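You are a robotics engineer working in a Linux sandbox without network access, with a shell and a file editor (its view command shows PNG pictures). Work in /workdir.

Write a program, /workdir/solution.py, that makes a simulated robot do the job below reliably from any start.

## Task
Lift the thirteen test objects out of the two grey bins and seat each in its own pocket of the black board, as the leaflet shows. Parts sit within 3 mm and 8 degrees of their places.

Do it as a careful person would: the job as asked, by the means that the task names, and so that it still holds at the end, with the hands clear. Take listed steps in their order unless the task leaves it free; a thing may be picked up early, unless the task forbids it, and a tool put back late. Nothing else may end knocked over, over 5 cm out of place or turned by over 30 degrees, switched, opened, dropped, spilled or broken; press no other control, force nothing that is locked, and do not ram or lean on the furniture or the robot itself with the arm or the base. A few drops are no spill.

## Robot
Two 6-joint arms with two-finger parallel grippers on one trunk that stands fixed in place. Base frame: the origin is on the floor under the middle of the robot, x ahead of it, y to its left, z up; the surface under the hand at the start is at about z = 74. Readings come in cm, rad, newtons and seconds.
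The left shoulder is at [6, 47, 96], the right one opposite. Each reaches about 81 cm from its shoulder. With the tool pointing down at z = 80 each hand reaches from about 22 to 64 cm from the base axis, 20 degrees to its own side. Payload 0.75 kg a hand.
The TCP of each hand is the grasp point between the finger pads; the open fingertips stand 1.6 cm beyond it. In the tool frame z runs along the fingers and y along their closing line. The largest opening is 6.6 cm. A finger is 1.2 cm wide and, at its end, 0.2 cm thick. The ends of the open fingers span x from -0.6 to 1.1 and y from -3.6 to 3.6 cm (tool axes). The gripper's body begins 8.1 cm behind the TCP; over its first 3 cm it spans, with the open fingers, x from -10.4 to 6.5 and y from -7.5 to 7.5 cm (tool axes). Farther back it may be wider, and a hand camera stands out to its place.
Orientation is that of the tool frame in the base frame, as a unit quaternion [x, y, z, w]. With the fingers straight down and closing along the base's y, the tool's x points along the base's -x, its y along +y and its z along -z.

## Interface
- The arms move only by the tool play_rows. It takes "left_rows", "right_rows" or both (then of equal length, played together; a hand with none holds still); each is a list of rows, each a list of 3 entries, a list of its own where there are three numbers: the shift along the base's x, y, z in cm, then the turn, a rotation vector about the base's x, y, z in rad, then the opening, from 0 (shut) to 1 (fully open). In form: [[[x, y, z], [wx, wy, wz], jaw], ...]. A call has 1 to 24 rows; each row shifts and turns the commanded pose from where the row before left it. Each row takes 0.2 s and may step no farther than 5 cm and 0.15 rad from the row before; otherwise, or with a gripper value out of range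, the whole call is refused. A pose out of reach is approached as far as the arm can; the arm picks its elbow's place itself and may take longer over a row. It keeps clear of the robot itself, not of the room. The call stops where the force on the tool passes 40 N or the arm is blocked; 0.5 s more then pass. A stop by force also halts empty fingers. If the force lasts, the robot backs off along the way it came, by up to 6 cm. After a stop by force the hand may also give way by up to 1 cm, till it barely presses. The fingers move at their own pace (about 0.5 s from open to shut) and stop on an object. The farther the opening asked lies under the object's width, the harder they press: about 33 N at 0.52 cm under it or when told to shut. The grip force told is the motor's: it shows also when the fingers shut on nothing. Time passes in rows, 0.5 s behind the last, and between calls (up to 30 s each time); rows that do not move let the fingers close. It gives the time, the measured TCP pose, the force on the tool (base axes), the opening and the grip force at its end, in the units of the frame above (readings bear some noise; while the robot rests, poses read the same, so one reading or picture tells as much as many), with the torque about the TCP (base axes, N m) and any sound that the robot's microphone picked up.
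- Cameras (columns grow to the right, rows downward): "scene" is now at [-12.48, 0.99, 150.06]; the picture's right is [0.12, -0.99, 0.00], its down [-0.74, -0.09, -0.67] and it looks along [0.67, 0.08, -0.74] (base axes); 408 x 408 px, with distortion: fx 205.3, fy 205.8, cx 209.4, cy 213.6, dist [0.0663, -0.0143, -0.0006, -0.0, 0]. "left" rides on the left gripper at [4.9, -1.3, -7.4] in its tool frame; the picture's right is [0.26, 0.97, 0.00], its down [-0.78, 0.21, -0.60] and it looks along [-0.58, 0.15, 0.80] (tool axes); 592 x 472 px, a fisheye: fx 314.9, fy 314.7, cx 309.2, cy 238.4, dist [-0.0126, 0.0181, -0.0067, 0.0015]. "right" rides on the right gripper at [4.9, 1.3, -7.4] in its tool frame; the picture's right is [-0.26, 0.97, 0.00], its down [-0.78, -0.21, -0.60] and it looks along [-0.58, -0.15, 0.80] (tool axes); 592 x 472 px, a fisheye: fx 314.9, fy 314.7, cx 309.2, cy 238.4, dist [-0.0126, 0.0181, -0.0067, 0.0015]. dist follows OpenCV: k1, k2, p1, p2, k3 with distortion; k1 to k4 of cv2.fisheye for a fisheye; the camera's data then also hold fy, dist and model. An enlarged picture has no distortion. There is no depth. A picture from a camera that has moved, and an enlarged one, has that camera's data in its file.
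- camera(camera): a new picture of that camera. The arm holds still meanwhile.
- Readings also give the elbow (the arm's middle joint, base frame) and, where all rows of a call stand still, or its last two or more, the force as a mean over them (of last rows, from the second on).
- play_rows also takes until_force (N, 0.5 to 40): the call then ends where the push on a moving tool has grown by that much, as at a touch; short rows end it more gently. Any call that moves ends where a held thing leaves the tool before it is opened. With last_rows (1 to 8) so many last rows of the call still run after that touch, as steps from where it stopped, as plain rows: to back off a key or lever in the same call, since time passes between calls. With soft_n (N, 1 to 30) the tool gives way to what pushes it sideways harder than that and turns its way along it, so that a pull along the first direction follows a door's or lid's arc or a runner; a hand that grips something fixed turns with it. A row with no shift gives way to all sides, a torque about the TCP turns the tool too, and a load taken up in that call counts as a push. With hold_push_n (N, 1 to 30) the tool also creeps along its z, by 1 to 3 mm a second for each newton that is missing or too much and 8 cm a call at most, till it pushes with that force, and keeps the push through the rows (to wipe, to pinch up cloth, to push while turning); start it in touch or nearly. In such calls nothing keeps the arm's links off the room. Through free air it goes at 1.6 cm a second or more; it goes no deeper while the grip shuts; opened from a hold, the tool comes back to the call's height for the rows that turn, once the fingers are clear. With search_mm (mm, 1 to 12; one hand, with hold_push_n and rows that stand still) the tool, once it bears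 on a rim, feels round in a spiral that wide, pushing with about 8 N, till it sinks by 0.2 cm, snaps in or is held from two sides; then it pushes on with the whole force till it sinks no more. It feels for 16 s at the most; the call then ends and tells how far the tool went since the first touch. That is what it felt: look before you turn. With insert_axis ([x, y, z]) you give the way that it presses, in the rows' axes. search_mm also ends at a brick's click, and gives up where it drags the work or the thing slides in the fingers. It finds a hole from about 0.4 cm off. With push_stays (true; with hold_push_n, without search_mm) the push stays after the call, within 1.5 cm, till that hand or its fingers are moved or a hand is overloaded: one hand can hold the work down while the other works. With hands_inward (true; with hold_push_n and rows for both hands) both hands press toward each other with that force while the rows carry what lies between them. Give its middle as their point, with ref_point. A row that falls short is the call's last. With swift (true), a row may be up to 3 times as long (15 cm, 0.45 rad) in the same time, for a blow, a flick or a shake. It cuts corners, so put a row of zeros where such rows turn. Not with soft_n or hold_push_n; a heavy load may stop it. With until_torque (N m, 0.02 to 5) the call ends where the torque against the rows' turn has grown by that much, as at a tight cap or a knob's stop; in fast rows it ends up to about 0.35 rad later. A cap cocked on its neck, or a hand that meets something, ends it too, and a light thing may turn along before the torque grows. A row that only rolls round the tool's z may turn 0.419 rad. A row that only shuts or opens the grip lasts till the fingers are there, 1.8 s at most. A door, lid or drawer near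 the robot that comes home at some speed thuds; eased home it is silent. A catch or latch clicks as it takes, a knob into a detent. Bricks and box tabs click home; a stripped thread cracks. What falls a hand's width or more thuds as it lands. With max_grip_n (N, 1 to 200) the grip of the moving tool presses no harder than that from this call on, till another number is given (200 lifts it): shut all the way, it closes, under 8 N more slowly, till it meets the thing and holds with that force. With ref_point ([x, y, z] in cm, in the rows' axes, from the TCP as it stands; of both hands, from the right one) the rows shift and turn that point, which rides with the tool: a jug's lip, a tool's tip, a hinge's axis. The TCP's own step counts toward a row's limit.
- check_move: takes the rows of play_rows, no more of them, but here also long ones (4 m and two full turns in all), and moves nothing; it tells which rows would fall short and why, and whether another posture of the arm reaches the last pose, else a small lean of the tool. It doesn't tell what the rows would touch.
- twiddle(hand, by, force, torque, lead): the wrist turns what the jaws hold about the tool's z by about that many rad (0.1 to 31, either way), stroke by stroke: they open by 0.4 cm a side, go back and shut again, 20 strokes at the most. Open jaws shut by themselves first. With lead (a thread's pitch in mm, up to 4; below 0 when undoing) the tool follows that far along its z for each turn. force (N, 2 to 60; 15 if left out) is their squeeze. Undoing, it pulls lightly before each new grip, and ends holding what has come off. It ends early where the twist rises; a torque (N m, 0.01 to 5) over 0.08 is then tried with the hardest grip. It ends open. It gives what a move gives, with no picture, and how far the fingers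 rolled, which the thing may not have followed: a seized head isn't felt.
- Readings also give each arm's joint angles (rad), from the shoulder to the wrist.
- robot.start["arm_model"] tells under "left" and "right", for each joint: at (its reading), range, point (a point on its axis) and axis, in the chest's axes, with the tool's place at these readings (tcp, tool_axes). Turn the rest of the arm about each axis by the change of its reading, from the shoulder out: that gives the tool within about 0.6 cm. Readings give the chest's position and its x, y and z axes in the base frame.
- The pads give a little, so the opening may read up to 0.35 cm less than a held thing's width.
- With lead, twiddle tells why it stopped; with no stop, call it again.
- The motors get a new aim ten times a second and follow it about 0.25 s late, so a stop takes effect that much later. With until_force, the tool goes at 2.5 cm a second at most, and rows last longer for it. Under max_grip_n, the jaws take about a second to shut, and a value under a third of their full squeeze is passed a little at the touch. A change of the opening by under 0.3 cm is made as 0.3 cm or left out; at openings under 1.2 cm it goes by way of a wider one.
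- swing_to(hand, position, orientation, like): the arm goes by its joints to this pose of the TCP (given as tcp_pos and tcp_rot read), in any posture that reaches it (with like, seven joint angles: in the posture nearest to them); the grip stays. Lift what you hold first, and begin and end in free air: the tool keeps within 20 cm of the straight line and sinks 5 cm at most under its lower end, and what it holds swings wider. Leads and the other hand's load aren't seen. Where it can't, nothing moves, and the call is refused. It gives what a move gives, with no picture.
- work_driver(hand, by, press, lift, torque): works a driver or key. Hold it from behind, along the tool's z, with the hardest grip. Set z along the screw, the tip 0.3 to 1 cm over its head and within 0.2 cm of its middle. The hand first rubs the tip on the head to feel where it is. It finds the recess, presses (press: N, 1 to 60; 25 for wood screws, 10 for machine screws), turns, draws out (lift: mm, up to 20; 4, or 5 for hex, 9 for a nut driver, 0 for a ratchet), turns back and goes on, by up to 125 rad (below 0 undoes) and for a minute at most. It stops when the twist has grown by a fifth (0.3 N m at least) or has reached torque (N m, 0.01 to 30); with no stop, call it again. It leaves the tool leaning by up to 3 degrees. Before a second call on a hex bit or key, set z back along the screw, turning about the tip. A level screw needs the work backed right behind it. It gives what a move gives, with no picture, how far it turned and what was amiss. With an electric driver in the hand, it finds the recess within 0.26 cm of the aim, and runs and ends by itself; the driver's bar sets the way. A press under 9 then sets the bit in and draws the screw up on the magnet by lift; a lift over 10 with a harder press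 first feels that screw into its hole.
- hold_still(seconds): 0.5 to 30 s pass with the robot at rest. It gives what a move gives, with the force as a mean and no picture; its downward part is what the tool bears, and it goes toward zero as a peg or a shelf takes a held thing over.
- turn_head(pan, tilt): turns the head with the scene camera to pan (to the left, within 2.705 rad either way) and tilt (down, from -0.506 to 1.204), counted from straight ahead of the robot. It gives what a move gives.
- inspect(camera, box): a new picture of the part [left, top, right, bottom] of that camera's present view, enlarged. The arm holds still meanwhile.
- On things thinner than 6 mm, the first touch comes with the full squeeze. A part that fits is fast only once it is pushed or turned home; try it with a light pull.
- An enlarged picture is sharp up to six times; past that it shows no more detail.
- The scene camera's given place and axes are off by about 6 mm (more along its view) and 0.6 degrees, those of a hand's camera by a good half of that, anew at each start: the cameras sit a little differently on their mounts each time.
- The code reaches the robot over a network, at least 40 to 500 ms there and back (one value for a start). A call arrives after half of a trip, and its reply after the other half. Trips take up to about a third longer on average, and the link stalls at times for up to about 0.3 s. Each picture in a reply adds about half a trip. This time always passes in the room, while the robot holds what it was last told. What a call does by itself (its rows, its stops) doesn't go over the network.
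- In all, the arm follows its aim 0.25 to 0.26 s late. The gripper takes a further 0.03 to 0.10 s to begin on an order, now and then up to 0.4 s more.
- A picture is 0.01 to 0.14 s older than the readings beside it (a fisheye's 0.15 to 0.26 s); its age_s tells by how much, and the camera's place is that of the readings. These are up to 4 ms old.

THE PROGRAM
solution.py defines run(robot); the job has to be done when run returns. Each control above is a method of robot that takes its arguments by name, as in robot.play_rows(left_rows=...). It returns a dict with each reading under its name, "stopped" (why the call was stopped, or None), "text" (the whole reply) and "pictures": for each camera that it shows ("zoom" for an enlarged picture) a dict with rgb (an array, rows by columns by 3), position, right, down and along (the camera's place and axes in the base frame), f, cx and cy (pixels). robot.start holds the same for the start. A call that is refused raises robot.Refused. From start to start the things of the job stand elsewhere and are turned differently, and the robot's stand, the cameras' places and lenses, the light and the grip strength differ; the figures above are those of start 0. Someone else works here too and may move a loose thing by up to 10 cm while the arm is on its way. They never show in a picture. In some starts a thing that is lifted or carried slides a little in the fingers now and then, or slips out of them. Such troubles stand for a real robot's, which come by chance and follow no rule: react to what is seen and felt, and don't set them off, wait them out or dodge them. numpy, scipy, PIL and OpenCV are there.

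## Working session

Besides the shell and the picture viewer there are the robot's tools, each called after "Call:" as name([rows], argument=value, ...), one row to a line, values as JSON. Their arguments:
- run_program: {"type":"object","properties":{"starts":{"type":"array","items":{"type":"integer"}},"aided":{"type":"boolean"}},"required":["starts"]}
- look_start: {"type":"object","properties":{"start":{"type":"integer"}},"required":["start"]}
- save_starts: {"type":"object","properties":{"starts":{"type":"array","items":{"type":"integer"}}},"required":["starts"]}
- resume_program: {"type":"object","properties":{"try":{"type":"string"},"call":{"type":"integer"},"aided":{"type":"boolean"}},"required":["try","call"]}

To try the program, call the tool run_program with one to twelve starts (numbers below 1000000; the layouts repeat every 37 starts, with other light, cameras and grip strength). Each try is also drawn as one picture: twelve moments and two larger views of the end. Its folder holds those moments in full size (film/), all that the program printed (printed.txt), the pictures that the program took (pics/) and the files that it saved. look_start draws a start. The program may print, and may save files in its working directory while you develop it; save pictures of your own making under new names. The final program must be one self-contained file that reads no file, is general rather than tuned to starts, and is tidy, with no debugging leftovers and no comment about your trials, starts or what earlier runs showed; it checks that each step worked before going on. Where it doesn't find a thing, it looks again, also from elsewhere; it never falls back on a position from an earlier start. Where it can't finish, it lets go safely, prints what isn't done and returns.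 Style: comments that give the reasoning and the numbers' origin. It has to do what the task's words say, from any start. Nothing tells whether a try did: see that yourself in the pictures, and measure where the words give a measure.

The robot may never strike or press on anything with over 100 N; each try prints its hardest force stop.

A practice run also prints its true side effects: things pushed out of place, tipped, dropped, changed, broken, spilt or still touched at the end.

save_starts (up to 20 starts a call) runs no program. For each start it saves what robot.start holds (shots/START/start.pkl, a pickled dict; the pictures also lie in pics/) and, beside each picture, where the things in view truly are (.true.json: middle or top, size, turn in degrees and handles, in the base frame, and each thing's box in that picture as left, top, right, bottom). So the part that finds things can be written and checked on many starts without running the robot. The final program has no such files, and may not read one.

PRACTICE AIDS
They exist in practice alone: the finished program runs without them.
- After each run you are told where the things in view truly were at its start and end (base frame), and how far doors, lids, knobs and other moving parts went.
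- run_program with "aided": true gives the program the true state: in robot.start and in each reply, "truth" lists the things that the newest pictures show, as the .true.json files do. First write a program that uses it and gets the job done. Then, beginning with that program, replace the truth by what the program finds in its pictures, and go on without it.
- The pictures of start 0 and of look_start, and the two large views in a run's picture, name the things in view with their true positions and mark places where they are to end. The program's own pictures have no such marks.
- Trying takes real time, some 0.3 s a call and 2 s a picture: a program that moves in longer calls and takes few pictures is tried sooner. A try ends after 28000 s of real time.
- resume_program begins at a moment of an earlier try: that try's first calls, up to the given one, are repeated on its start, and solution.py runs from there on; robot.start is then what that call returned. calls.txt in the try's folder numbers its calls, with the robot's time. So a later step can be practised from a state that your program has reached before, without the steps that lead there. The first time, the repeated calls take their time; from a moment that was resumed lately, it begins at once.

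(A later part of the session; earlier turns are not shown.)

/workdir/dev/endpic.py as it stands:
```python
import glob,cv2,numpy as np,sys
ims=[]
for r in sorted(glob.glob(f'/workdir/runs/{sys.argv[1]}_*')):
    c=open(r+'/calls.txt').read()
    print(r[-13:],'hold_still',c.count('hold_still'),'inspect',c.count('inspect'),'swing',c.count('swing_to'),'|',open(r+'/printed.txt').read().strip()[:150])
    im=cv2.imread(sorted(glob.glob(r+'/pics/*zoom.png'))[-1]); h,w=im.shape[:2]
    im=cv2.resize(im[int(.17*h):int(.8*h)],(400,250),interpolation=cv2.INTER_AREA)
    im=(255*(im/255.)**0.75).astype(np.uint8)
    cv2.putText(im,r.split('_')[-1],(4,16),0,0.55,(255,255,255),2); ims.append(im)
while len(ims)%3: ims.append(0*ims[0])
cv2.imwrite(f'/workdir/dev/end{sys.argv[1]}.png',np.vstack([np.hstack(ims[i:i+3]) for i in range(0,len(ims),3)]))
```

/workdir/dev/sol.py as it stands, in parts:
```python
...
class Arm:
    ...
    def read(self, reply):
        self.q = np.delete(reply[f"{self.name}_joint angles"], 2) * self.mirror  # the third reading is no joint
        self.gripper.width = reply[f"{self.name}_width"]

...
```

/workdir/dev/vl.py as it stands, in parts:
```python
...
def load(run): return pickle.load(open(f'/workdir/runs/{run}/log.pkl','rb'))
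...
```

View /workdir/dev/end040.png

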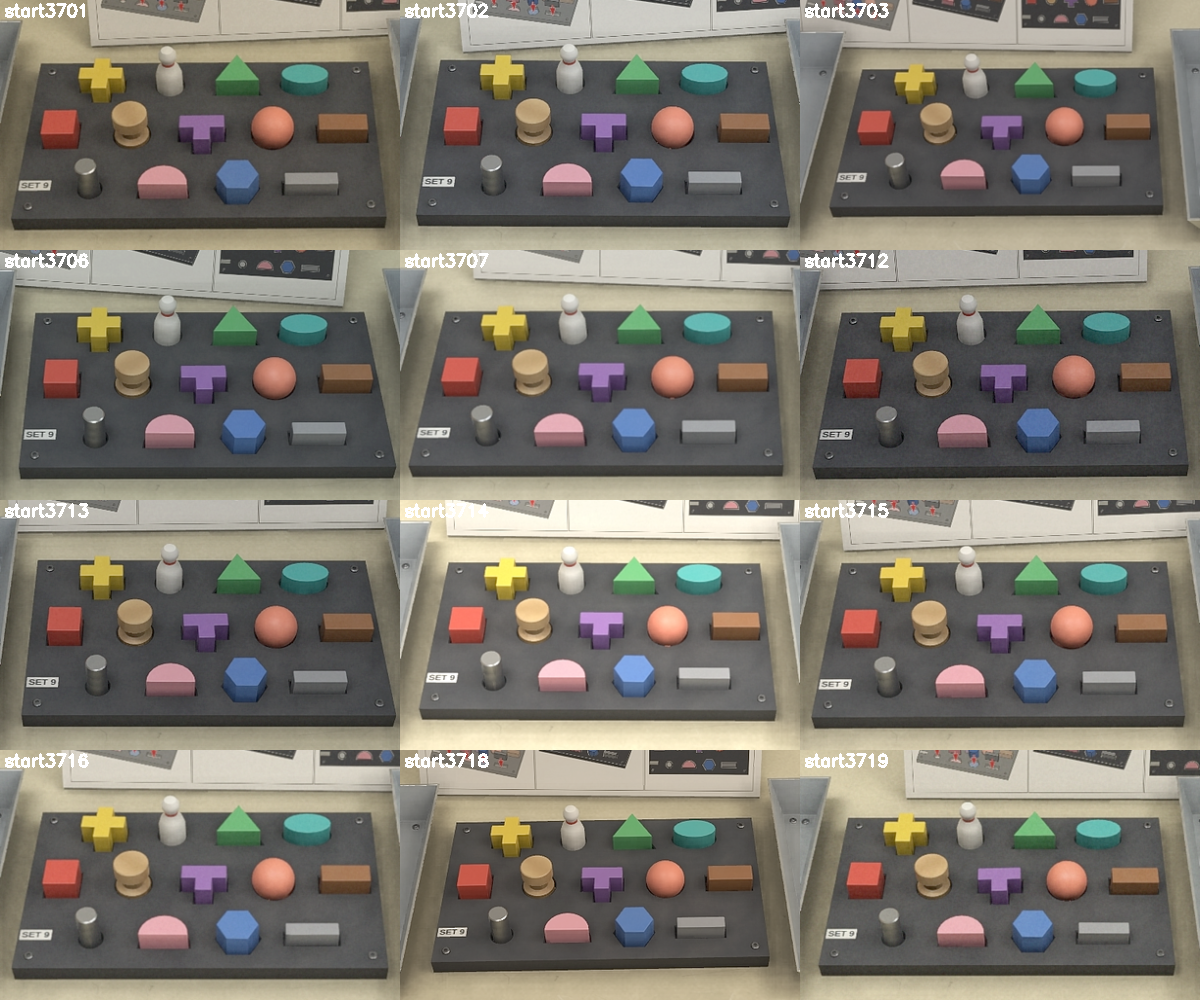

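Call:
run_program(starts=[3720,3721,3722,3723,3724,3725,3726,3727,3730,3732,3733,3734])

```text
start 3720: the program ran to its end; ended at 1040 s after 485 calls; force stops 0; side effects: none; picture: runs/041_start3720/film.png
truly, at the start (base frame, cm): cross block middle [62.1, -37.1, 76.0], turned -67.0 degrees; small skittle middle [63.5, 34.8, 77.6], turned 2.0 degrees; triangle block middle [48.3, -45.7, 76.0], turned 35.0 degrees; oval block middle [47.6, 35.3, 75.9], turned 108.0 degrees; test cube middle [55.5, -37.6, 76.0], turned 155.0 degrees; wooden spool middle [47.6, -31.0, 76.6], turned 128.0 degrees; t-shaped block middle [57.7, 23.1, 76.0], turned -156.0 degrees; wooden ball middle [53.7, 30.4, 76.5], turned -93.0 degrees; test bar middle [56.7, -31.2, 75.9], turned -3.0 degrees; steel cylinder middle [64.3, 22.4, 76.8], turned -109.0 degrees; half-round block middle [47.7, 23.1, 76.0], turned -107.0 degrees; hexagon block middle [53.4, 36.4, 76.1], turned 3.0 degrees; rubber slab middle [57.8, -44.2, 75.8], turned -172.0 degrees
truly, at the end (base frame, cm): cross block middle [61.9, 5.6, 76.2], turned -90.0 degrees; small skittle middle [62.0, -1.5, 77.8], turned -20.0 degrees; triangle block middle [61.7, -9.0, 76.2], turned 150.0 degrees; oval block middle [62.0, -15.4, 76.1], turned -91.0 degrees; test cube middle [55.0, 9.0, 76.2], turned 2.0 degrees; wooden spool middle [55.0, 1.9, 76.8], turned 78.0 degrees; t-shaped block middle [54.1, -4.9, 76.2], turned -90.0 degrees; wooden ball middle [55.1, -12.1, 76.7], turned -82.0 degrees; test bar middle [55.1, -19.0, 76.1], turned 89.0 degrees; steel cylinder middle [48.0, 5.6, 77.0], turned -62.0 degrees; half-round block middle [48.1, -1.4, 76.2], turned -90.0 degrees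; hexagon block middle [48.0, -8.5, 76.3], turned -90.0 degrees; rubber slab middle [48.0, -15.5, 76.0], turned -89.0 degrees
All thirteen parts are seated.

start 3721: the program ran to its end; ended at 1239 s after 513 calls; force stops 0; side effects: none; picture: runs/041_start3721/film.png
truly, at the start (base frame, cm): cross block middle [61.4, -34.2, 76.0], turned -5.0 degrees; small skittle middle [46.6, 20.1, 77.6], turned 16.0 degrees; triangle block middle [54.6, -37.5, 76.0], turned -126.0 degrees; oval block middle [52.8, 35.4, 75.9], turned 9.0 degrees; test cube middle [61.5, -45.6, 76.0], turned -84.0 degrees; wooden spool middle [46.3, -45.7, 76.6], turned -148.0 degrees; t-shaped block middle [52.7, 20.9, 76.0], turned 133.0 degrees; wooden ball middle [59.1, 28.5, 76.5], turned 162.0 degrees; test bar middle [51.9, -30.8, 75.9], turned -20.0 degrees; steel cylinder middle [50.0, 27.2, 76.8], turned 102.0 degrees; half-round block middle [62.8, 21.3, 76.0], turned -53.0 degrees; hexagon block middle [60.1, 35.5, 76.1], turned 150.0 degrees; rubber slab middle [66.0, -42.6, 75.8], turned 101.0 degrees
truly, at the end (base frame, cm): cross block middle [62.0, 5.6, 76.2], turned 90.0 degrees; small skittle middle [61.9, -1.5, 77.8], turned -44.0 degrees; triangle block middle [61.7, -9.1, 76.2], turned 150.0 degrees; oval block middle [62.0, -15.5, 76.1], turned -88.0 degrees; test cube middle [54.9, 9.1, 76.2], turned 90.0 degrees; wooden spool middle [55.1, 2.0, 76.8], turned 1.0 degrees; t-shaped block middle [54.3, -5.0, 76.2], turned -90.0 degrees; wooden ball middle [55.0, -12.0, 76.7], turned -56.0 degrees; test bar middle [55.0, -19.1, 76.1], turned 90.0 degrees; steel cylinder middle [48.0, 5.6, 77.0], turned 152.0 degrees; half-round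 block middle [48.1, -1.4, 76.2], turned -90.0 degrees; hexagon block middle [48.0, -8.5, 76.3], turned -150.0 degrees; rubber slab middle [48.0, -15.4, 76.0], turned 90.0 degrees
All thirteen parts are seated.

start 3722: the program ran to its end; ended at 976 s after 452 calls; force stops 0; side effects: none; picture: runs/041_start3722/film.png
truly, at the start (base frame, cm): cross block middle [63.4, -32.1, 76.0], turned -45.0 degrees; small skittle middle [57.5, 31.2, 77.6], turned 41.0 degrees; triangle block middle [47.7, -33.5, 76.0], turned 25.0 degrees; oval block middle [46.8, 33.7, 75.9], turned -5.0 degrees; test cube middle [55.9, -32.9, 76.0], turned -131.0 degrees; wooden spool middle [45.3, -40.8, 76.6], turned 172.0 degrees; t-shaped block middle [47.8, 27.1, 76.0], turned 28.0 degrees; wooden ball middle [65.5, 42.0, 76.5], turned 65.0 degrees; test bar middle [46.5, -27.0, 75.9], turned 178.0 degrees; steel cylinder middle [58.7, 26.2, 76.8], turned 35.0 degrees; half-round block middle [65.0, 34.3, 76.0], turned -82.0 degrees; hexagon block middle [48.8, 41.9, 76.1], turned -5.0 degrees; rubber slab middle [62.3, -39.7, 75.8], turned -124.0 degrees
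truly, at the end (base frame, cm): cross block middle [62.0, 10.6, 76.2], turned 0.0 degrees; small skittle middle [62.0, 3.5, 77.8], turned 82.0 degrees; triangle block middle [61.6, -4.0, 76.2], turned 150.0 degrees; oval block middle [61.9, -10.5, 76.1], turned -89.0 degrees; test cube middle [54.9, 13.9, 76.2], turned 0.0 degrees; wooden spool middle [55.0, 6.9, 76.8], turned -157.0 degrees; t-shaped block middle [54.2, 0.0, 76.2], turned -89.0 degrees; wooden ball middle [54.9, -7.0, 76.7], turned 4.0 degrees; test bar middle [55.0, -13.9, 76.1], turned -90.0 degrees; steel cylinder middle [48.0, 10.5, 77.0], turned 76.0 degrees; half-round block middle [48.2, 3.5, 76.2], turned -92.0 degrees; hexagon block middle [47.9, -3.5, 76.3], turned -90.0 degrees; rubber slab middle [48.0, -10.6, 76.0], turned -90.0 degrees
All thirteen parts are seated.

start 3723: the program ran to its end; ended at 948 s after 475 calls; force stops 0; side effects: none; picture: runs/041_start3723/film.png
truly, at the start (base frame, cm): cross block middle [57.7, -29.2, 76.0], turned 64.0 degrees; small skittle middle [58.3, 44.7, 77.6], turned 173.0 degrees; triangle block middle [48.0, -37.5, 76.0], turned 119.0 degrees; oval block middle [47.8, 38.0, 75.9], turned -47.0 degrees; test cube middle [63.7, -22.3, 76.0], turned -106.0 degrees; wooden spool middle [57.5, -22.3, 76.6], turned -77.0 degrees; t-shaped block middle [61.0, 34.9, 76.0], turned 5.0 degrees; wooden ball middle [54.6, 38.2, 76.5], turned -103.0 degrees; test bar middle [47.6, -24.5, 75.9], turned -139.0 degrees; steel cylinder middle [52.5, 28.4, 76.8], turned 143.0 degrees; half-round block middle [64.8, 42.5, 76.0], turned 166.0 degrees; hexagon block middle [51.0, 46.4, 76.1], turned -70.0 degrees; rubber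 slab middle [61.8, -36.3, 75.8], turned 151.0 degrees
truly, at the end (base frame, cm): cross block middle [62.1, 15.5, 76.2], turned 180.0 degrees; small skittle middle [61.9, 8.5, 77.8], turned -165.0 degrees; triangle block middle [61.7, 1.0, 76.2], turned 150.0 degrees; oval block middle [62.0, -5.4, 76.1], turned -90.0 degrees; test cube middle [55.0, 19.0, 76.2], turned 0.0 degrees; wooden spool middle [55.0, 11.9, 76.8], turned -68.0 degrees; t-shaped block middle [54.2, 5.0, 76.2], turned -89.0 degrees; wooden ball middle [55.1, -1.9, 76.7], turned -132.0 degrees; test bar middle [54.9, -9.0, 76.1], turned 90.0 degrees; steel cylinder middle [47.9, 15.5, 77.0], turned 133.0 degrees; half-round block middle [48.1, 8.4, 76.2], turned -90.0 degrees; hexagon block middle [47.9, 1.5, 76.3], turned -150.0 degrees; rubber slab middle [48.0, -5.6, 76.0], turned -91.0 degrees
All thirteen parts are seated.

start 3724: the program ran to its end; ended at 979 s after 451 calls; force stops 0; side effects: none; picture: runs/041_start3724/film.png
truly, at the start (base frame, cm): cross block middle [60.6, -28.1, 76.0], turned 14.0 degrees; small skittle middle [63.3, 41.9, 77.6], turned 153.0 degrees; triangle block middle [44.5, -34.0, 76.0], turned 104.0 degrees; oval block middle [56.4, 33.0, 75.9], turned 19.0 degrees; test cube middle [62.6, -21.5, 76.0], turned -176.0 degrees; wooden spool middle [50.5, -35.0, 76.6], turned -76.0 degrees; t-shaped block middle [45.3, 33.1, 76.0], turned -14.0 degrees; wooden ball middle [52.4, 39.4, 76.5], turned -79.0 degrees; test bar middle [50.0, -23.4, 75.9], turned 32.0 degrees; steel cylinder middle [46.9, 27.6, 76.8], turned -140.0 degrees; half-round block middle [64.4, 32.9, 76.0], turned -126.0 degrees; hexagon block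 middle [46.2, 46.3, 76.1], turned 118.0 degrees; rubber slab middle [58.9, -36.0, 75.8], turned -136.0 degrees
truly, at the end (base frame, cm): cross block middle [62.0, 15.5, 76.2], turned 0.0 degrees; small skittle middle [62.0, 8.6, 77.8], turned 92.0 degrees; triangle block middle [61.6, 1.0, 76.2], turned 150.0 degrees; oval block middle [62.0, -5.5, 76.1], turned -89.0 degrees; test cube middle [55.1, 19.0, 76.2], turned 0.0 degrees; wooden spool middle [54.9, 12.0, 76.8], turned -87.0 degrees; t-shaped block middle [54.3, 5.1, 76.2], turned -90.0 degrees; wooden ball middle [54.9, -1.9, 76.7], turned -130.0 degrees; test bar middle [54.9, -9.1, 76.1], turned 90.0 degrees; steel cylinder middle [47.9, 15.5, 77.0], turned -30.0 degrees; half-round block middle [48.1, 8.6, 76.2], turned -89.0 degrees; hexagon block middle [47.9, 1.5, 76.3], turned 90.0 degrees; rubber slab middle [48.0, -5.5, 76.0], turned -91.0 degrees
All thirteen parts are seated.

start 3725: the program ran to its end; ended at 1004 s after 497 calls; force stops 0; side effects: none; picture: runs/041_start3725/film.png
truly, at the start (base frame, cm): cross block middle [62.4, -25.4, 76.0], turned -67.0 degrees; small skittle middle [63.7, 50.8, 77.6], turned 169.0 degrees; triangle block middle [60.4, -32.2, 76.0], turned 85.0 degrees; oval block middle [54.8, 46.8, 75.9], turned -110.0 degrees; test cube middle [53.9, -18.3, 76.0], turned -14.0 degrees; wooden spool middle [47.1, -23.8, 76.6], turned 104.0 degrees; t-shaped block middle [64.6, 35.4, 76.0], turned 149.0 degrees; wooden ball middle [54.7, 37.6, 76.5], turned 50.0 degrees; test bar middle [47.0, -14.7, 75.9], turned 101.0 degrees; steel cylinder middle [46.7, 35.4, 76.8], turned -81.0 degrees; half-round block middle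 [61.4, 44.3, 76.0], turned 163.0 degrees; hexagon block middle [47.6, 46.2, 76.1], turned -80.0 degrees; rubber slab middle [60.7, -16.6, 75.8], turned 164.0 degrees
truly, at the end (base frame, cm): cross block middle [62.1, 20.5, 76.2], turned 90.0 degrees; small skittle middle [62.0, 13.5, 77.8], turned 179.0 degrees; triangle block middle [61.6, 7.2, 76.2], turned 30.0 degrees; oval block middle [62.0, -0.4, 76.1], turned -90.0 degrees; test cube middle [55.0, 24.0, 76.2], turned -90.0 degrees; wooden spool middle [55.0, 17.0, 76.8], turned 99.0 degrees; t-shaped block middle [54.1, 10.0, 76.2], turned -90.0 degrees; wooden ball middle [55.0, 3.2, 76.7], turned -30.0 degrees; test bar middle [55.1, -4.0, 76.1], turned 90.0 degrees; steel cylinder middle [48.0, 20.5, 77.0], turned -103.0 degrees; half-round block middle [48.1, 13.6, 76.2], turned -90.0 degrees; hexagon block middle [48.0, 6.5, 76.3], turned -150.0 degrees; rubber slab middle [47.9, -0.5, 76.0], turned -90.0 degrees
All thirteen parts are seated.

start 3726: the program ran to its end; ended at 1064 s after 475 calls; force stops 0; side effects: none; picture: runs/041_start3726/film.png
truly, at the start (base frame, cm): cross block middle [64.4, -33.6, 76.0], turned -108.0 degrees; small skittle middle [47.0, 45.5, 77.6], turned 75.0 degrees; triangle block middle [50.7, -28.8, 76.0], turned -127.0 degrees; oval block middle [51.9, 33.5, 75.9], turned 0.0 degrees; test cube middle [61.3, -25.8, 76.0], turned -6.0 degrees; wooden spool middle [46.6, -37.9, 76.6], turned -131.0 degrees; t-shaped block middle [61.9, 31.9, 76.0], turned -119.0 degrees; wooden ball middle [58.7, 46.5, 76.5], turned -149.0 degrees; test bar middle [49.8, -21.7, 75.9], turned 180.0 degrees; steel cylinder middle [50.1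, 28.2, 76.8], turned 153.0 degrees; half-round block middle [59.8, 38.9, 76.0], turned 98.0 degrees; hexagon block middle [51.9, 39.6, 76.1], turned 28.0 degrees; rubber slab middle [58.0, -31.6, 75.8], turned -59.0 degrees; leaflet middle [80.1, 7.5, 87.3], turned -93.0 degrees
truly, at the end (base frame, cm): cross block middle [62.0, 15.6, 76.2], turned 0.0 degrees; small skittle middle [61.9, 8.5, 77.8], turned -34.0 degrees; triangle block middle [61.6, 2.2, 76.2], turned 30.0 degrees; oval block middle [62.0, -5.5, 76.1], turned -90.0 degrees; test cube middle [55.0, 19.1, 76.2], turned 90.0 degrees; wooden spool middle [55.0, 12.0, 76.8], turned -163.0 degrees; t-shaped block middle [54.1, 5.1, 76.2], turned -90.0 degrees; wooden ball middle [55.0, -2.0, 76.7], turned -127.0 degrees; test bar middle [55.0, -9.1, 76.1], turned -90.0 degrees; steel cylinder middle [48.0, 15.5, 77.0], turned -96.0 degrees; half-round block middle [48.1, 8.5, 76.2], turned -91.0 degrees; hexagon block middle [48.0, 1.5, 76.3], turned 30.0 degrees; rubber slab middle [47.9, -5.5, 76.0], turned 91.0 degrees
All thirteen parts are seated.

start 3727: the program ran to its end; ended at 1126 s after 486 calls; force stops 0; side effects: none; picture: runs/041_start3727/film.png
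truly, at the start (base frame, cm): cross block middle [45.0, -19.0, 76.0], turned 89.0 degrees; small skittle middle [56.5, 48.0, 77.6], turned -180.0 degrees; triangle block middle [47.9, -28.9, 76.0], turned 121.0 degrees; oval block middle [47.2, 38.7, 75.9], turned -33.0 degrees; test cube middle [55.0, -21.0, 76.0], turned -133.0 degrees; wooden spool middle [53.6, -37.7, 76.6], turned -96.0 degrees; t-shaped block middle [56.3, 28.6, 76.0], turned 44.0 degrees; wooden ball middle [46.1, 31.6, 76.5], turned 79.0 degrees; test bar middle [63.5, -28.6, 75.9], turned -35.0 degrees; steel cylinder middle [65.9, 29.4, 76.8], turned 31.0 degrees; half-round block middle [61.5, 42.7, 76.0], turned -76.0 degrees; hexagon block middle [54.4, 40.9, 76.1], turned -59.0 degrees; rubber slab middle [56.4, -30.0, 75.8], turned -31.0 degrees
truly, at the end (base frame, cm): cross block middle [61.9, 15.5, 76.2], turned 90.0 degrees; small skittle middle [62.0, 8.5, 77.8], turned 50.0 degrees; triangle block middle [62.7, 1.5, 76.2], turned -90.0 degrees; oval block middle [62.0, -5.5, 76.1], turned -91.0 degrees; test cube middle [55.0, 19.0, 76.2], turned 0.0 degrees; wooden spool middle [55.0, 12.0, 76.8], turned -126.0 degrees; t-shaped block middle [54.2, 5.1, 76.2], turned -90.0 degrees; wooden ball middle [55.1, -2.0, 76.7], turned 67.0 degrees; test bar middle [55.1, -9.0, 76.1], turned 90.0 degrees; steel cylinder middle [47.9, 15.5, 77.0], turned 31.0 degrees; half-round block middle [48.2, 8.6, 76.2], turned -90.0 degrees; hexagon block middle [48.0, 1.5, 76.3], turned -29.0 degrees; rubber slab middle [48.0, -5.5, 76.0], turned 91.0 degrees
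All thirteen parts are seated.

start 3730: the program ran to its end; ended at 1035 s after 448 calls; force stops 0; side effects: none; picture: runs/041_start3730/film.png
truly, at the start (base frame, cm): cross block middle [59.0, -31.1, 76.0], turned -79.0 degrees; small skittle middle [52.8, 40.4, 77.6], turned -121.0 degrees; triangle block middle [50.6, -28.2, 76.0], turned 125.0 degrees; oval block middle [49.5, 33.3, 75.9], turned 89.0 degrees; test cube middle [61.7, -24.5, 76.0], turned -86.0 degrees; wooden spool middle [44.4, -36.3, 76.6], turned 85.0 degrees; t-shaped block middle [56.9, 27.6, 76.0], turned -160.0 degrees; wooden ball middle [60.6, 42.1, 76.5], turned 39.0 degrees; test bar middle [52.3, -37.6, 75.9], turned -35.0 degrees; steel cylinder middle [51.3, 24.1, 76.8], turned -46.0 degrees; half-round block middle [63.9, 28.8, 76.0], turned -43.0 degrees; hexagon block middle [55.5, 34.2, 76.1], turned 23.0 degrees; rubber slab middle [59.5, -40.7, 75.8], turned -155.0 degrees
truly, at the end (base frame, cm): cross block middle [61.9, 10.5, 76.2], turned -90.0 degrees; small skittle middle [62.0, 3.5, 77.8], turned -91.0 degrees; triangle block middle [61.7, -3.0, 76.2], turned 30.0 degrees; oval block middle [62.0, -10.5, 76.1], turned -89.0 degrees; test cube middle [54.9, 14.1, 76.2], turned 0.0 degrees; wooden spool middle [55.0, 6.9, 76.8], turned 145.0 degrees; t-shaped block middle [54.2, 0.0, 76.2], turned -90.0 degrees; wooden ball middle [55.0, -7.0, 76.7], turned 44.0 degrees; test bar middle [55.0, -13.9, 76.1], turned 90.0 degrees; steel cylinder middle [48.0, 10.6, 77.0], turned 4.0 degrees; half-round block middle [48.1, 3.5, 76.2], turned -90.0 degrees; hexagon block middle [48.0, -3.5, 76.3], turned -31.0 degrees; rubber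 slab middle [48.0, -10.5, 76.0], turned -91.0 degrees
All thirteen parts are seated.

start 3732: the program ran to its end; ended at 1065 s after 514 calls; force stops 0; side effects: none; picture: runs/041_start3732/film.png
truly, at the start (base frame, cm): cross block middle [60.7, -40.5, 76.0], turned 33.0 degrees; small skittle middle [54.7, 36.3, 77.6], turned -166.0 degrees; triangle block middle [50.7, -32.3, 76.0], turned 142.0 degrees; oval block middle [45.6, 20.9, 75.9], turned -115.0 degrees; test cube middle [47.2, -39.9, 76.0], turned 45.0 degrees; wooden spool middle [56.3, -48.4, 76.6], turned -134.0 degrees; t-shaped block middle [62.6, 26.0, 76.0], turned -178.0 degrees; wooden ball middle [54.4, 27.9, 76.5], turned -173.0 degrees; test bar middle [52.2, -41.0, 75.9], turned 88.0 degrees; steel cylinder middle [51.1, 21.2, 76.8], turned 105.0 degrees; half-round block middle [61.2, 35.4, 76.0], turned -173.0 degrees; hexagon block middle [45.9, 36.7, 76.1], turned -156.0 degrees; rubber slab middle [63.4, -48.0, 75.8], turned -16.0 degrees
truly, at the end (base frame, cm): cross block middle [62.1, 5.4, 76.2], turned 90.0 degrees; small skittle middle [62.1, -1.5, 77.8], turned -180.0 degrees; triangle block middle [62.6, -8.6, 76.2], turned -90.0 degrees; oval block middle [62.0, -15.4, 76.1], turned 90.0 degrees; test cube middle [55.0, 9.0, 76.2], turned -180.0 degrees; wooden spool middle [55.0, 2.0, 76.8], turned -3.0 degrees; t-shaped block middle [54.2, -4.9, 76.2], turned -90.0 degrees; wooden ball middle [55.1, -12.0, 76.7], turned -151.0 degrees; test bar middle [55.1, -18.9, 76.1], turned 90.0 degrees; steel cylinder middle [47.9, 5.5, 77.0], turned 85.0 degrees; half-round block middle [48.1, -1.4, 76.2], turned -90.0 degrees; hexagon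 block middle [48.0, -8.4, 76.3], turned -90.0 degrees; rubber slab middle [48.0, -15.5, 76.0], turned 90.0 degrees
All thirteen parts are seated.

start 3733: the program ran to its end; ended at 1018 s after 454 calls; force stops 0; side effects: none; picture: runs/041_start3733/film.png
truly, at the start (base frame, cm): cross block middle [52.9, -26.8, 76.0], turned -105.0 degrees; small skittle middle [56.9, 42.7, 77.6], turned -53.0 degrees; triangle block middle [53.4, -19.3, 76.0], turned -65.0 degrees; oval block middle [65.2, 30.7, 75.9], turned -144.0 degrees; test cube middle [61.3, -28.1, 76.0], turned -79.0 degrees; wooden spool middle [45.8, -29.7, 76.6], turned -80.0 degrees; t-shaped block middle [56.8, 31.5, 76.0], turned -164.0 degrees; wooden ball middle [49.6, 35.2, 76.5], turned 101.0 degrees; test bar middle [46.0, -19.5, 75.9], turned 82.0 degrees; steel cylinder middle [45.4, 43.9, 76.8], turned -81.0 degrees; half-round block middle [62.9, 39.7, 76.0], turned -60.0 degrees; hexagon block middle [51.0, 43.8, 76.1], turned -98.0 degrees; rubber slab middle [61.5, -35.8, 75.8], turned -154.0 degrees
truly, at the end (base frame, cm): cross block middle [61.9, 15.5, 76.2], turned 90.0 degrees; small skittle middle [62.0, 8.6, 77.8], turned 18.0 degrees; triangle block middle [61.6, 2.1, 76.2], turned 31.0 degrees; oval block middle [62.0, -5.6, 76.1], turned 89.0 degrees; test cube middle [54.9, 19.0, 76.2], turned 90.0 degrees; wooden spool middle [55.0, 12.0, 76.8], turned -20.0 degrees; t-shaped block middle [54.1, 4.9, 76.2], turned -90.0 degrees; wooden ball middle [55.1, -2.0, 76.7], turned 41.0 degrees; test bar middle [54.9, -9.0, 76.1], turned 90.0 degrees; steel cylinder middle [47.9, 15.6, 77.0], turned -111.0 degrees; half-round block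 middle [48.1, 8.4, 76.2], turned -91.0 degrees; hexagon block middle [48.0, 1.6, 76.3], turned -150.0 degrees; rubber slab middle [48.0, -5.5, 76.0], turned -90.0 degrees
All thirteen parts are seated.

start 3734: the program ran to its end; ended at 1127 s after 490 calls; force stops 0; side effects: none; picture: runs/041_start3734/film.png
truly, at the start (base frame, cm): cross block middle [59.3, -19.0, 76.0], turned 121.0 degrees; small skittle middle [53.1, 38.1, 77.6], turned -107.0 degrees; triangle block middle [47.6, -30.1, 76.0], turned -133.0 degrees; oval block middle [45.4, 29.0, 75.9], turned 166.0 degrees; test cube middle [48.8, -21.7, 76.0], turned -29.0 degrees; wooden spool middle [63.7, -27.4, 76.6], turned 171.0 degrees; t-shaped block middle [61.4, 30.6, 76.0], turned -108.0 degrees; wooden ball middle [64.7, 38.8, 76.5], turned -115.0 degrees; test bar middle [55.0, -27.7, 75.9], turned -84.0 degrees; steel cylinder middle [51.2, 30.1, 76.8], turned 65.0 degrees; half-round block middle [56.4, 48.2, 76.0], turned 76.0 degrees; hexagon block middle [46.6, 39.5, 76.1], turned 122.0 degrees; rubber slab middle [63.1, -36.9, 75.8], turned -27.0 degrees
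truly, at the end (base frame, cm): cross block middle [62.1, 15.5, 76.2], turned 90.0 degrees; small skittle middle [61.9, 8.5, 77.8], turned 135.0 degrees; triangle block middle [62.7, 1.5, 76.2], turned -90.0 degrees; oval block middle [62.0, -5.4, 76.1], turned 89.0 degrees; test cube middle [54.9, 19.0, 76.2], turned 90.0 degrees; wooden spool middle [55.0, 12.0, 76.8], turned 162.0 degrees; t-shaped block middle [54.2, 5.0, 76.2], turned -89.0 degrees; wooden ball middle [54.9, -1.9, 76.7], turned -175.0 degrees; test bar middle [55.0, -8.9, 76.1], turned -90.0 degrees; steel cylinder middle [48.0, 15.5, 77.0], turned 75.0 degrees; half-round block middle [48.1, 8.6, 76.2], turned -90.0 degrees; hexagon block middle [48.1, 1.5, 76.3], turned -150.0 degrees; rubber slab middle [47.9, -5.5, 76.0], turned 90.0 degrees
All thirteen parts are seated.
```

Call:
run_program(starts=[3735])

```text
start 3735: the program ran to its end; ended at 1175 s after 499 calls; force stops 0; side effects: none; picture: runs/042_start3735/film.png
truly, at the start (base frame, cm): cross block middle [60.5, -27.3, 76.0], turned 106.0 degrees; small skittle middle [47.4, 45.2, 77.6], turned -83.0 degrees; triangle block middle [48.2, -34.5, 76.0], turned 29.0 degrees; oval block middle [46.8, 36.9, 75.9], turned -39.0 degrees; test cube middle [53.3, -23.5, 76.0], turned 87.0 degrees; wooden spool middle [57.2, -35.7, 76.6], turned -35.0 degrees; t-shaped block middle [59.5, 30.7, 76.0], turned -175.0 degrees; wooden ball middle [53.5, 36.9, 76.5], turned -93.0 degrees; test bar middle [46.0, -21.1, 75.9], turned 11.0 degrees; steel cylinder middle [48.9, 29.9, 76.8], turned -36.0 degrees; half-round block middle [59.7, 40.8, 76.0], turned -173.0 degrees; hexagon block middle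 [53.8, 43.2, 76.1], turned -86.0 degrees; rubber slab middle [62.6, -20.5, 75.8], turned 155.0 degrees; toothed slider middle [46.8, -91.9, 75.7], turned 80.0 degrees; guide channel middle [34.5, -97.0, 74.8], turned -86.0 degrees; toothed slider middle [45.8, -102.6, 75.7], turned -80.0 degrees
truly, at the end (base frame, cm): cross block middle [62.0, 15.6, 76.2], turned -90.0 degrees; small skittle middle [62.0, 8.5, 77.8], turned -65.0 degrees; triangle block middle [61.7, 0.9, 76.2], turned 150.0 degrees; oval block middle [62.0, -5.5, 76.1], turned -90.0 degrees; test cube middle [55.0, 18.9, 76.2], turned -90.0 degrees; wooden spool middle [55.0, 12.0, 76.8], turned -65.0 degrees; t-shaped block middle [54.3, 5.0, 76.2], turned -90.0 degrees; wooden ball middle [54.9, -2.0, 76.7], turned 172.0 degrees; test bar middle [55.0, -8.9, 76.1], turned 90.0 degrees; steel cylinder middle [48.0, 15.5, 77.0], turned -55.0 degrees; half-round block middle [48.1, 8.5, 76.2], turned -90.0 degrees; hexagon block middle [47.9, 1.5, 76.3], turned -90.0 degrees; rubber slab middle [48.0, -5.5, 76.0], turned -90.0 degrees
All thirteen parts are seated.
```

```bash
cd /workdir; python dev/endpic.py '04[12]'; mv 'dev/end04[12].png' dev/end041.png; cmp solution.py dev/final_039.py && cmp solution.py runs/042_start3735/solution.py && echo same
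```

```text
041_start3720 hold_still 0 inspect 5 swing 2 | All thirteen parts are seated.
041_start3721 hold_still 0 inspect 5 swing 2 | All thirteen parts are seated.
041_start3722 hold_still 0 inspect 5 swing 2 | All thirteen parts are seated.
041_start3723 hold_still 0 inspect 5 swing 2 | All thirteen parts are seated.
041_start3724 hold_still 0 inspect 5 swing 2 | All thirteen parts are seated.
041_start3725 hold_still 0 inspect 6 swing 2 | All thirteen parts are seated.
041_start3726 hold_still 0 inspect 5 swing 2 | All thirteen parts are seated.
041_start3727 hold_still 0 inspect 5 swing 2 | All thirteen parts are seated.
041_start3730 hold_still 0 inspect 5 swing 2 | All thirteen parts are seated.
041_start3732 hold_still 0 inspect 5 swing 2 | All thirteen parts are seated.
041_start3733 hold_still 0 inspect 5 swing 2 | All thirteen parts are seated.
041_start3734 hold_still 0 inspect 5 swing 2 | All thirteen parts are seated.
042_start3735 hold_still 0 inspect 5 swing 2 | All thirteen parts are seated.
same
```

View /workdir/dev/end041.png

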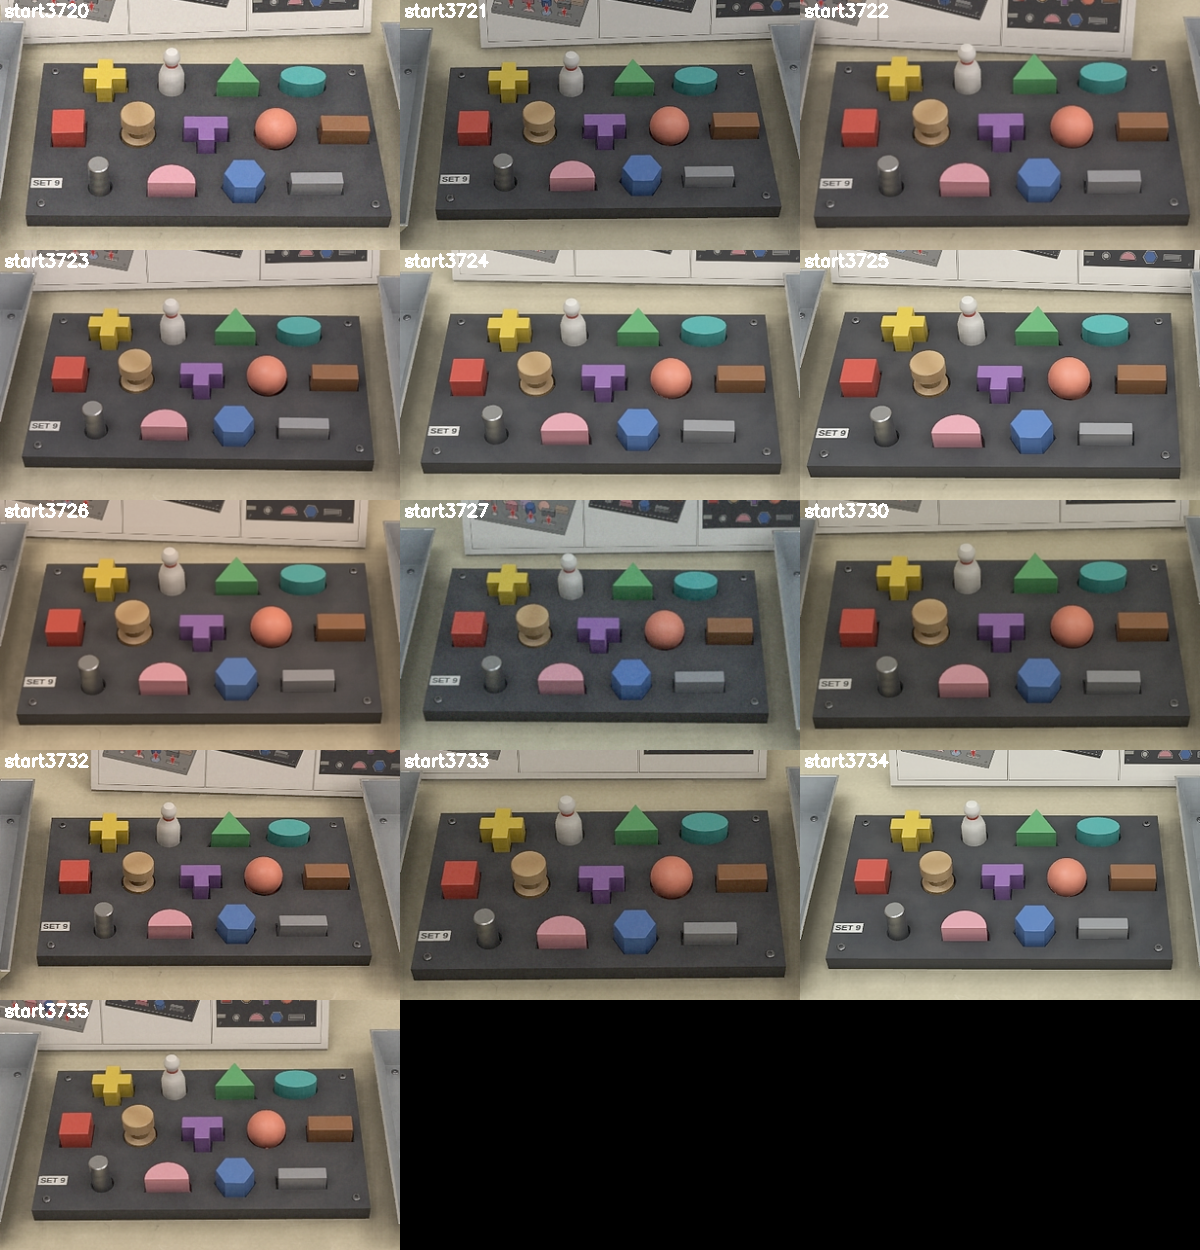

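View /workdir/runs/042_start3735/film.png

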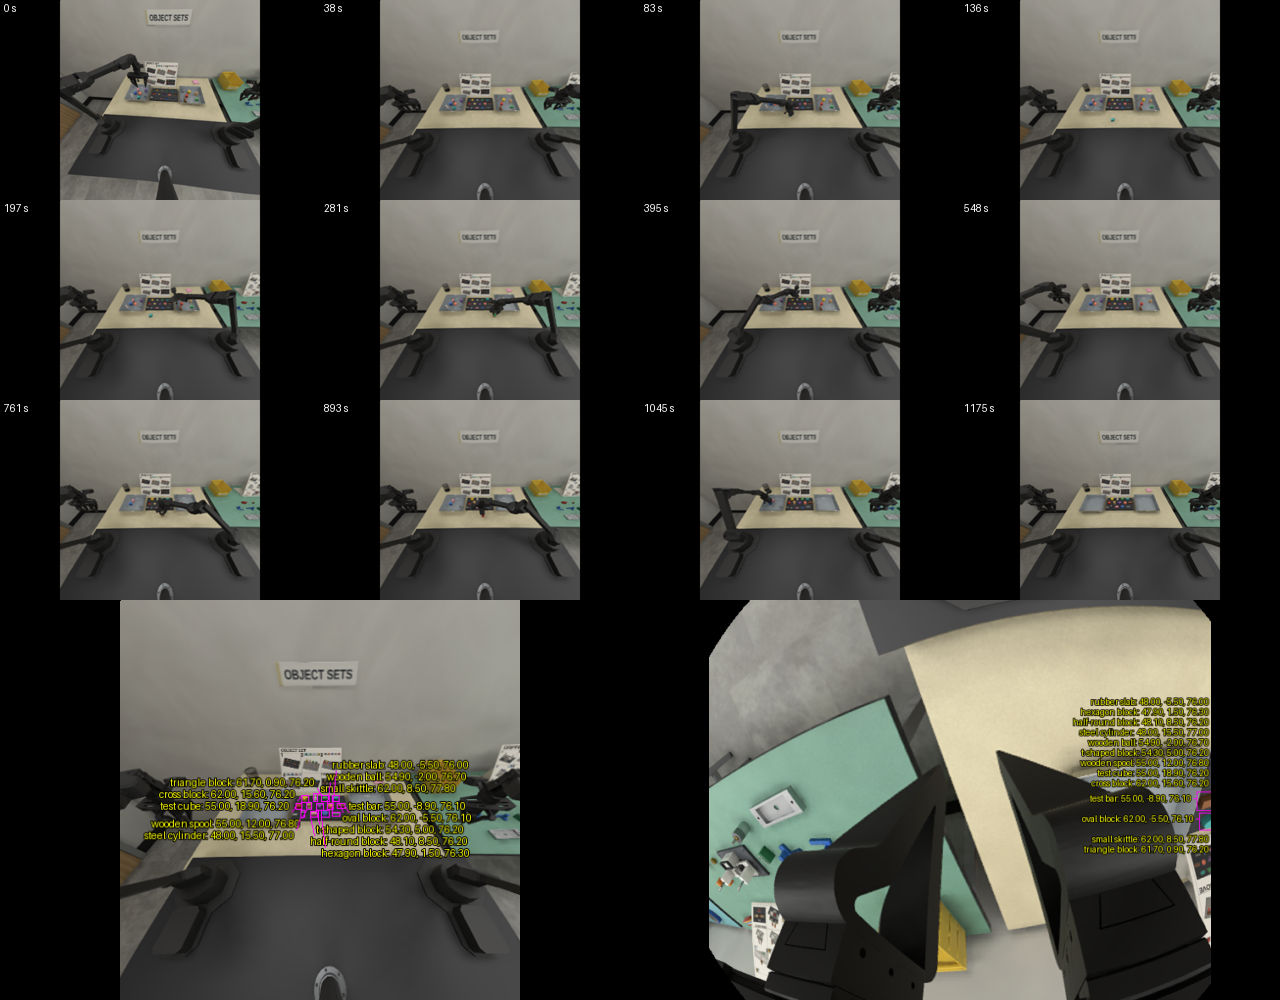

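```bash
cd /workdir; grep inspect runs/041_start3725/calls.txt | tr '\n' ';'; python - <<'E'
import glob,cv2,numpy as np,os
r='/workdir/runs/041_start3725'
fs=sorted(glob.glob(r+'/pics/*.png'))
z=[i for i,f in enumerate(fs) if 'zoom' in f]; print([os.path.basename(fs[i]) for i in z])
k=z[4]
sel=[fs[z[2]],fs[z[3]]]+fs[k-5:k+5]
ims=[]
for f in sel:
    im=cv2.resize(cv2.imread(f),(360,290),interpolation=cv2.INTER_AREA)
    im=(255*(im/255.)**0.8).astype(np.uint8)
    cv2.putText(im,os.path.basename(f),(4,16),0,0.55,(0,255,255),2); ims.append(im)
while len(ims)%4: ims.append(0*ims[0])
cv2.imwrite('/workdir/dev/a.png',np.vstack([np.hstack(ims[i:i+4]) for i in range(0,len(ims),4)]))
E
```

```text
5 5.4 s inspect;6 7.3 s inspect;7 7.3 s inspect;8 7.4 s inspect;472 958.7 s inspect;497 1003.5 s inspect;['006_zoom.png', '007_zoom.png', '008_zoom.png', '009_zoom.png', '524_zoom.png', '550_zoom.png']
```

View /workdir/dev/a.png

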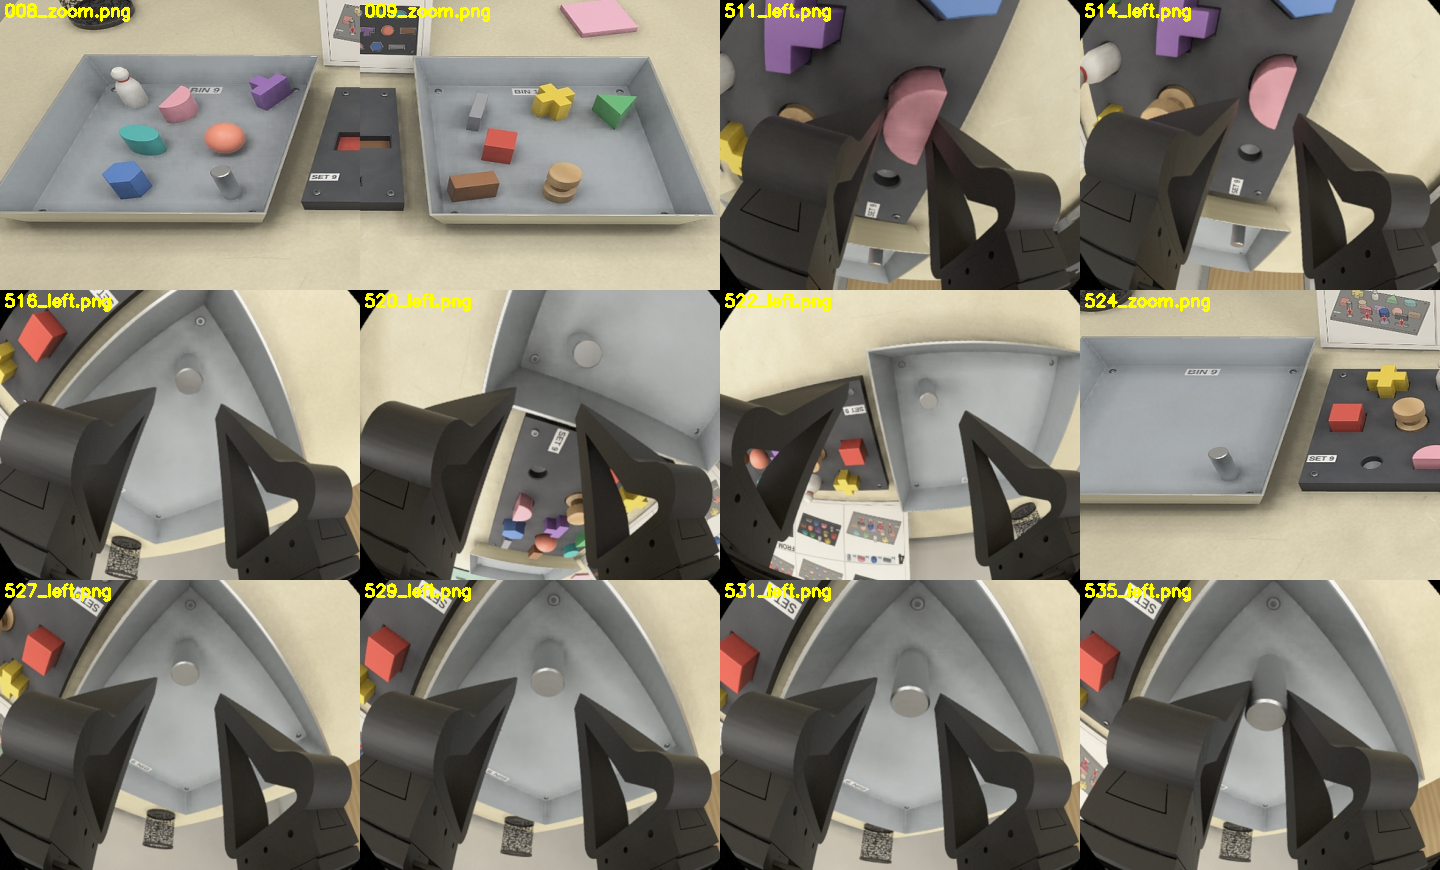

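```bash
cd /workdir; python - <<'E'
import glob,re,numpy as np
for name,tag in (('steel cylinder','ste'),('rubber slab','rub'),('small skittle','sma')):
    mins=[];doubts=0
    for f in sorted(glob.glob('runs/0[23]*/log.txt')):
        txt=open(f).read()
        if 'DROP' in txt or int(f[5:8])<22: continue
        doubts+=txt.count(f"{name} isn't where it was")
        for blk in re.findall(r'PICK '+name+r'(.*?)(?:jaw|TROUBLE)',txt,re.S):
            s=[int(x) for l in blk.split('\n') if ' look ' in l for x in re.findall(tag+r'(\d+)',l)]
            if s: mins.append(min(s))
    print(name,len(mins),'lowest',sorted(mins)[:14],'doubts',doubts)
E
cat dev/vl.py | head -30; python -c "
import json;d=json.load(open('/workdir/runs/041_start3725/pics/522_left.json'));print(list(d))"
```

```text
steel cylinder 33 lowest [54, 56, 60, 61, 61, 61, 65, 67, 68, 69, 69, 70, 70, 73] doubts 0
rubber slab 32 lowest [50, 54, 55, 57, 58, 59, 59, 59, 61, 62, 62, 63, 64, 64] doubts 0
small skittle 37 lowest [73, 78, 79, 83, 84, 84, 85, 86, 87, 87, 88, 89, 89, 91] doubts 0
import pickle,time,sys
from sol import *
np.set_printoptions(linewidth=200,suppress=True,precision=3)
def load(run): return pickle.load(open(f'/workdir/runs/{run}/log.pkl','rb'))
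def vw(r): return View(list(r['pictures'].values())[0])
def overlay(view,cam,bodies,blockers=(),scale=2,gamma=0.7,spacing=4):
    im=cv2.resize((255*(view.rgb/255.)**gamma).astype(np.uint8),None,fx=scale,fy=scale,interpolation=cv2.INTER_CUBIC)
    m=Marks(view,cam,bodies,[l.at(cam) for l in blockers],spacing)
    if len(m.uv)<3: return im
    noise=np.hypot(0.4,0.02*m.gain); off,st=m.seek(4*noise); good=(st>0)&(np.abs(off)<2*noise)
    for (u,v),g in zip((m.uv+0.5)*scale,good):
        u,v=int(u),int(v); im[max(v-1,0):v+1,max(u-1,0):u+1]=(0,255,0) if g else (255,0,0)
    return im
def save(name,ims,cols):
    h=max(i.shape[0] for i in ims); w=max(i.shape[1] for i in ims)
    ims=[np.pad(i,((0,h-i.shape[0]),(0,w-i.shape[1]),(0,0))) for i in ims]
    while len(ims)%cols: ims.append(np.zeros_like(ims[0]))
    cv2.imwrite('/workdir/dev/'+name,np.vstack([np.hstack(ims[i:i+cols]) for i in range(0,len(ims),cols)])[:,:,::-1])
BY={s.name:s for s in SOLIDS}
def truth_pose(t):
    s=BY[t['name']]; T=flat_pose(*t['centre'],t['yaw']*DEG); c=(s.outline.max(0)+s.outline.min(0))/2
    return T@pose(t=(-c[0],-c[1],0))
['position', 'right', 'down', 'along', 'f', 'cx', 'cy', 'fy', 'dist', 'model', 'age_s']
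```

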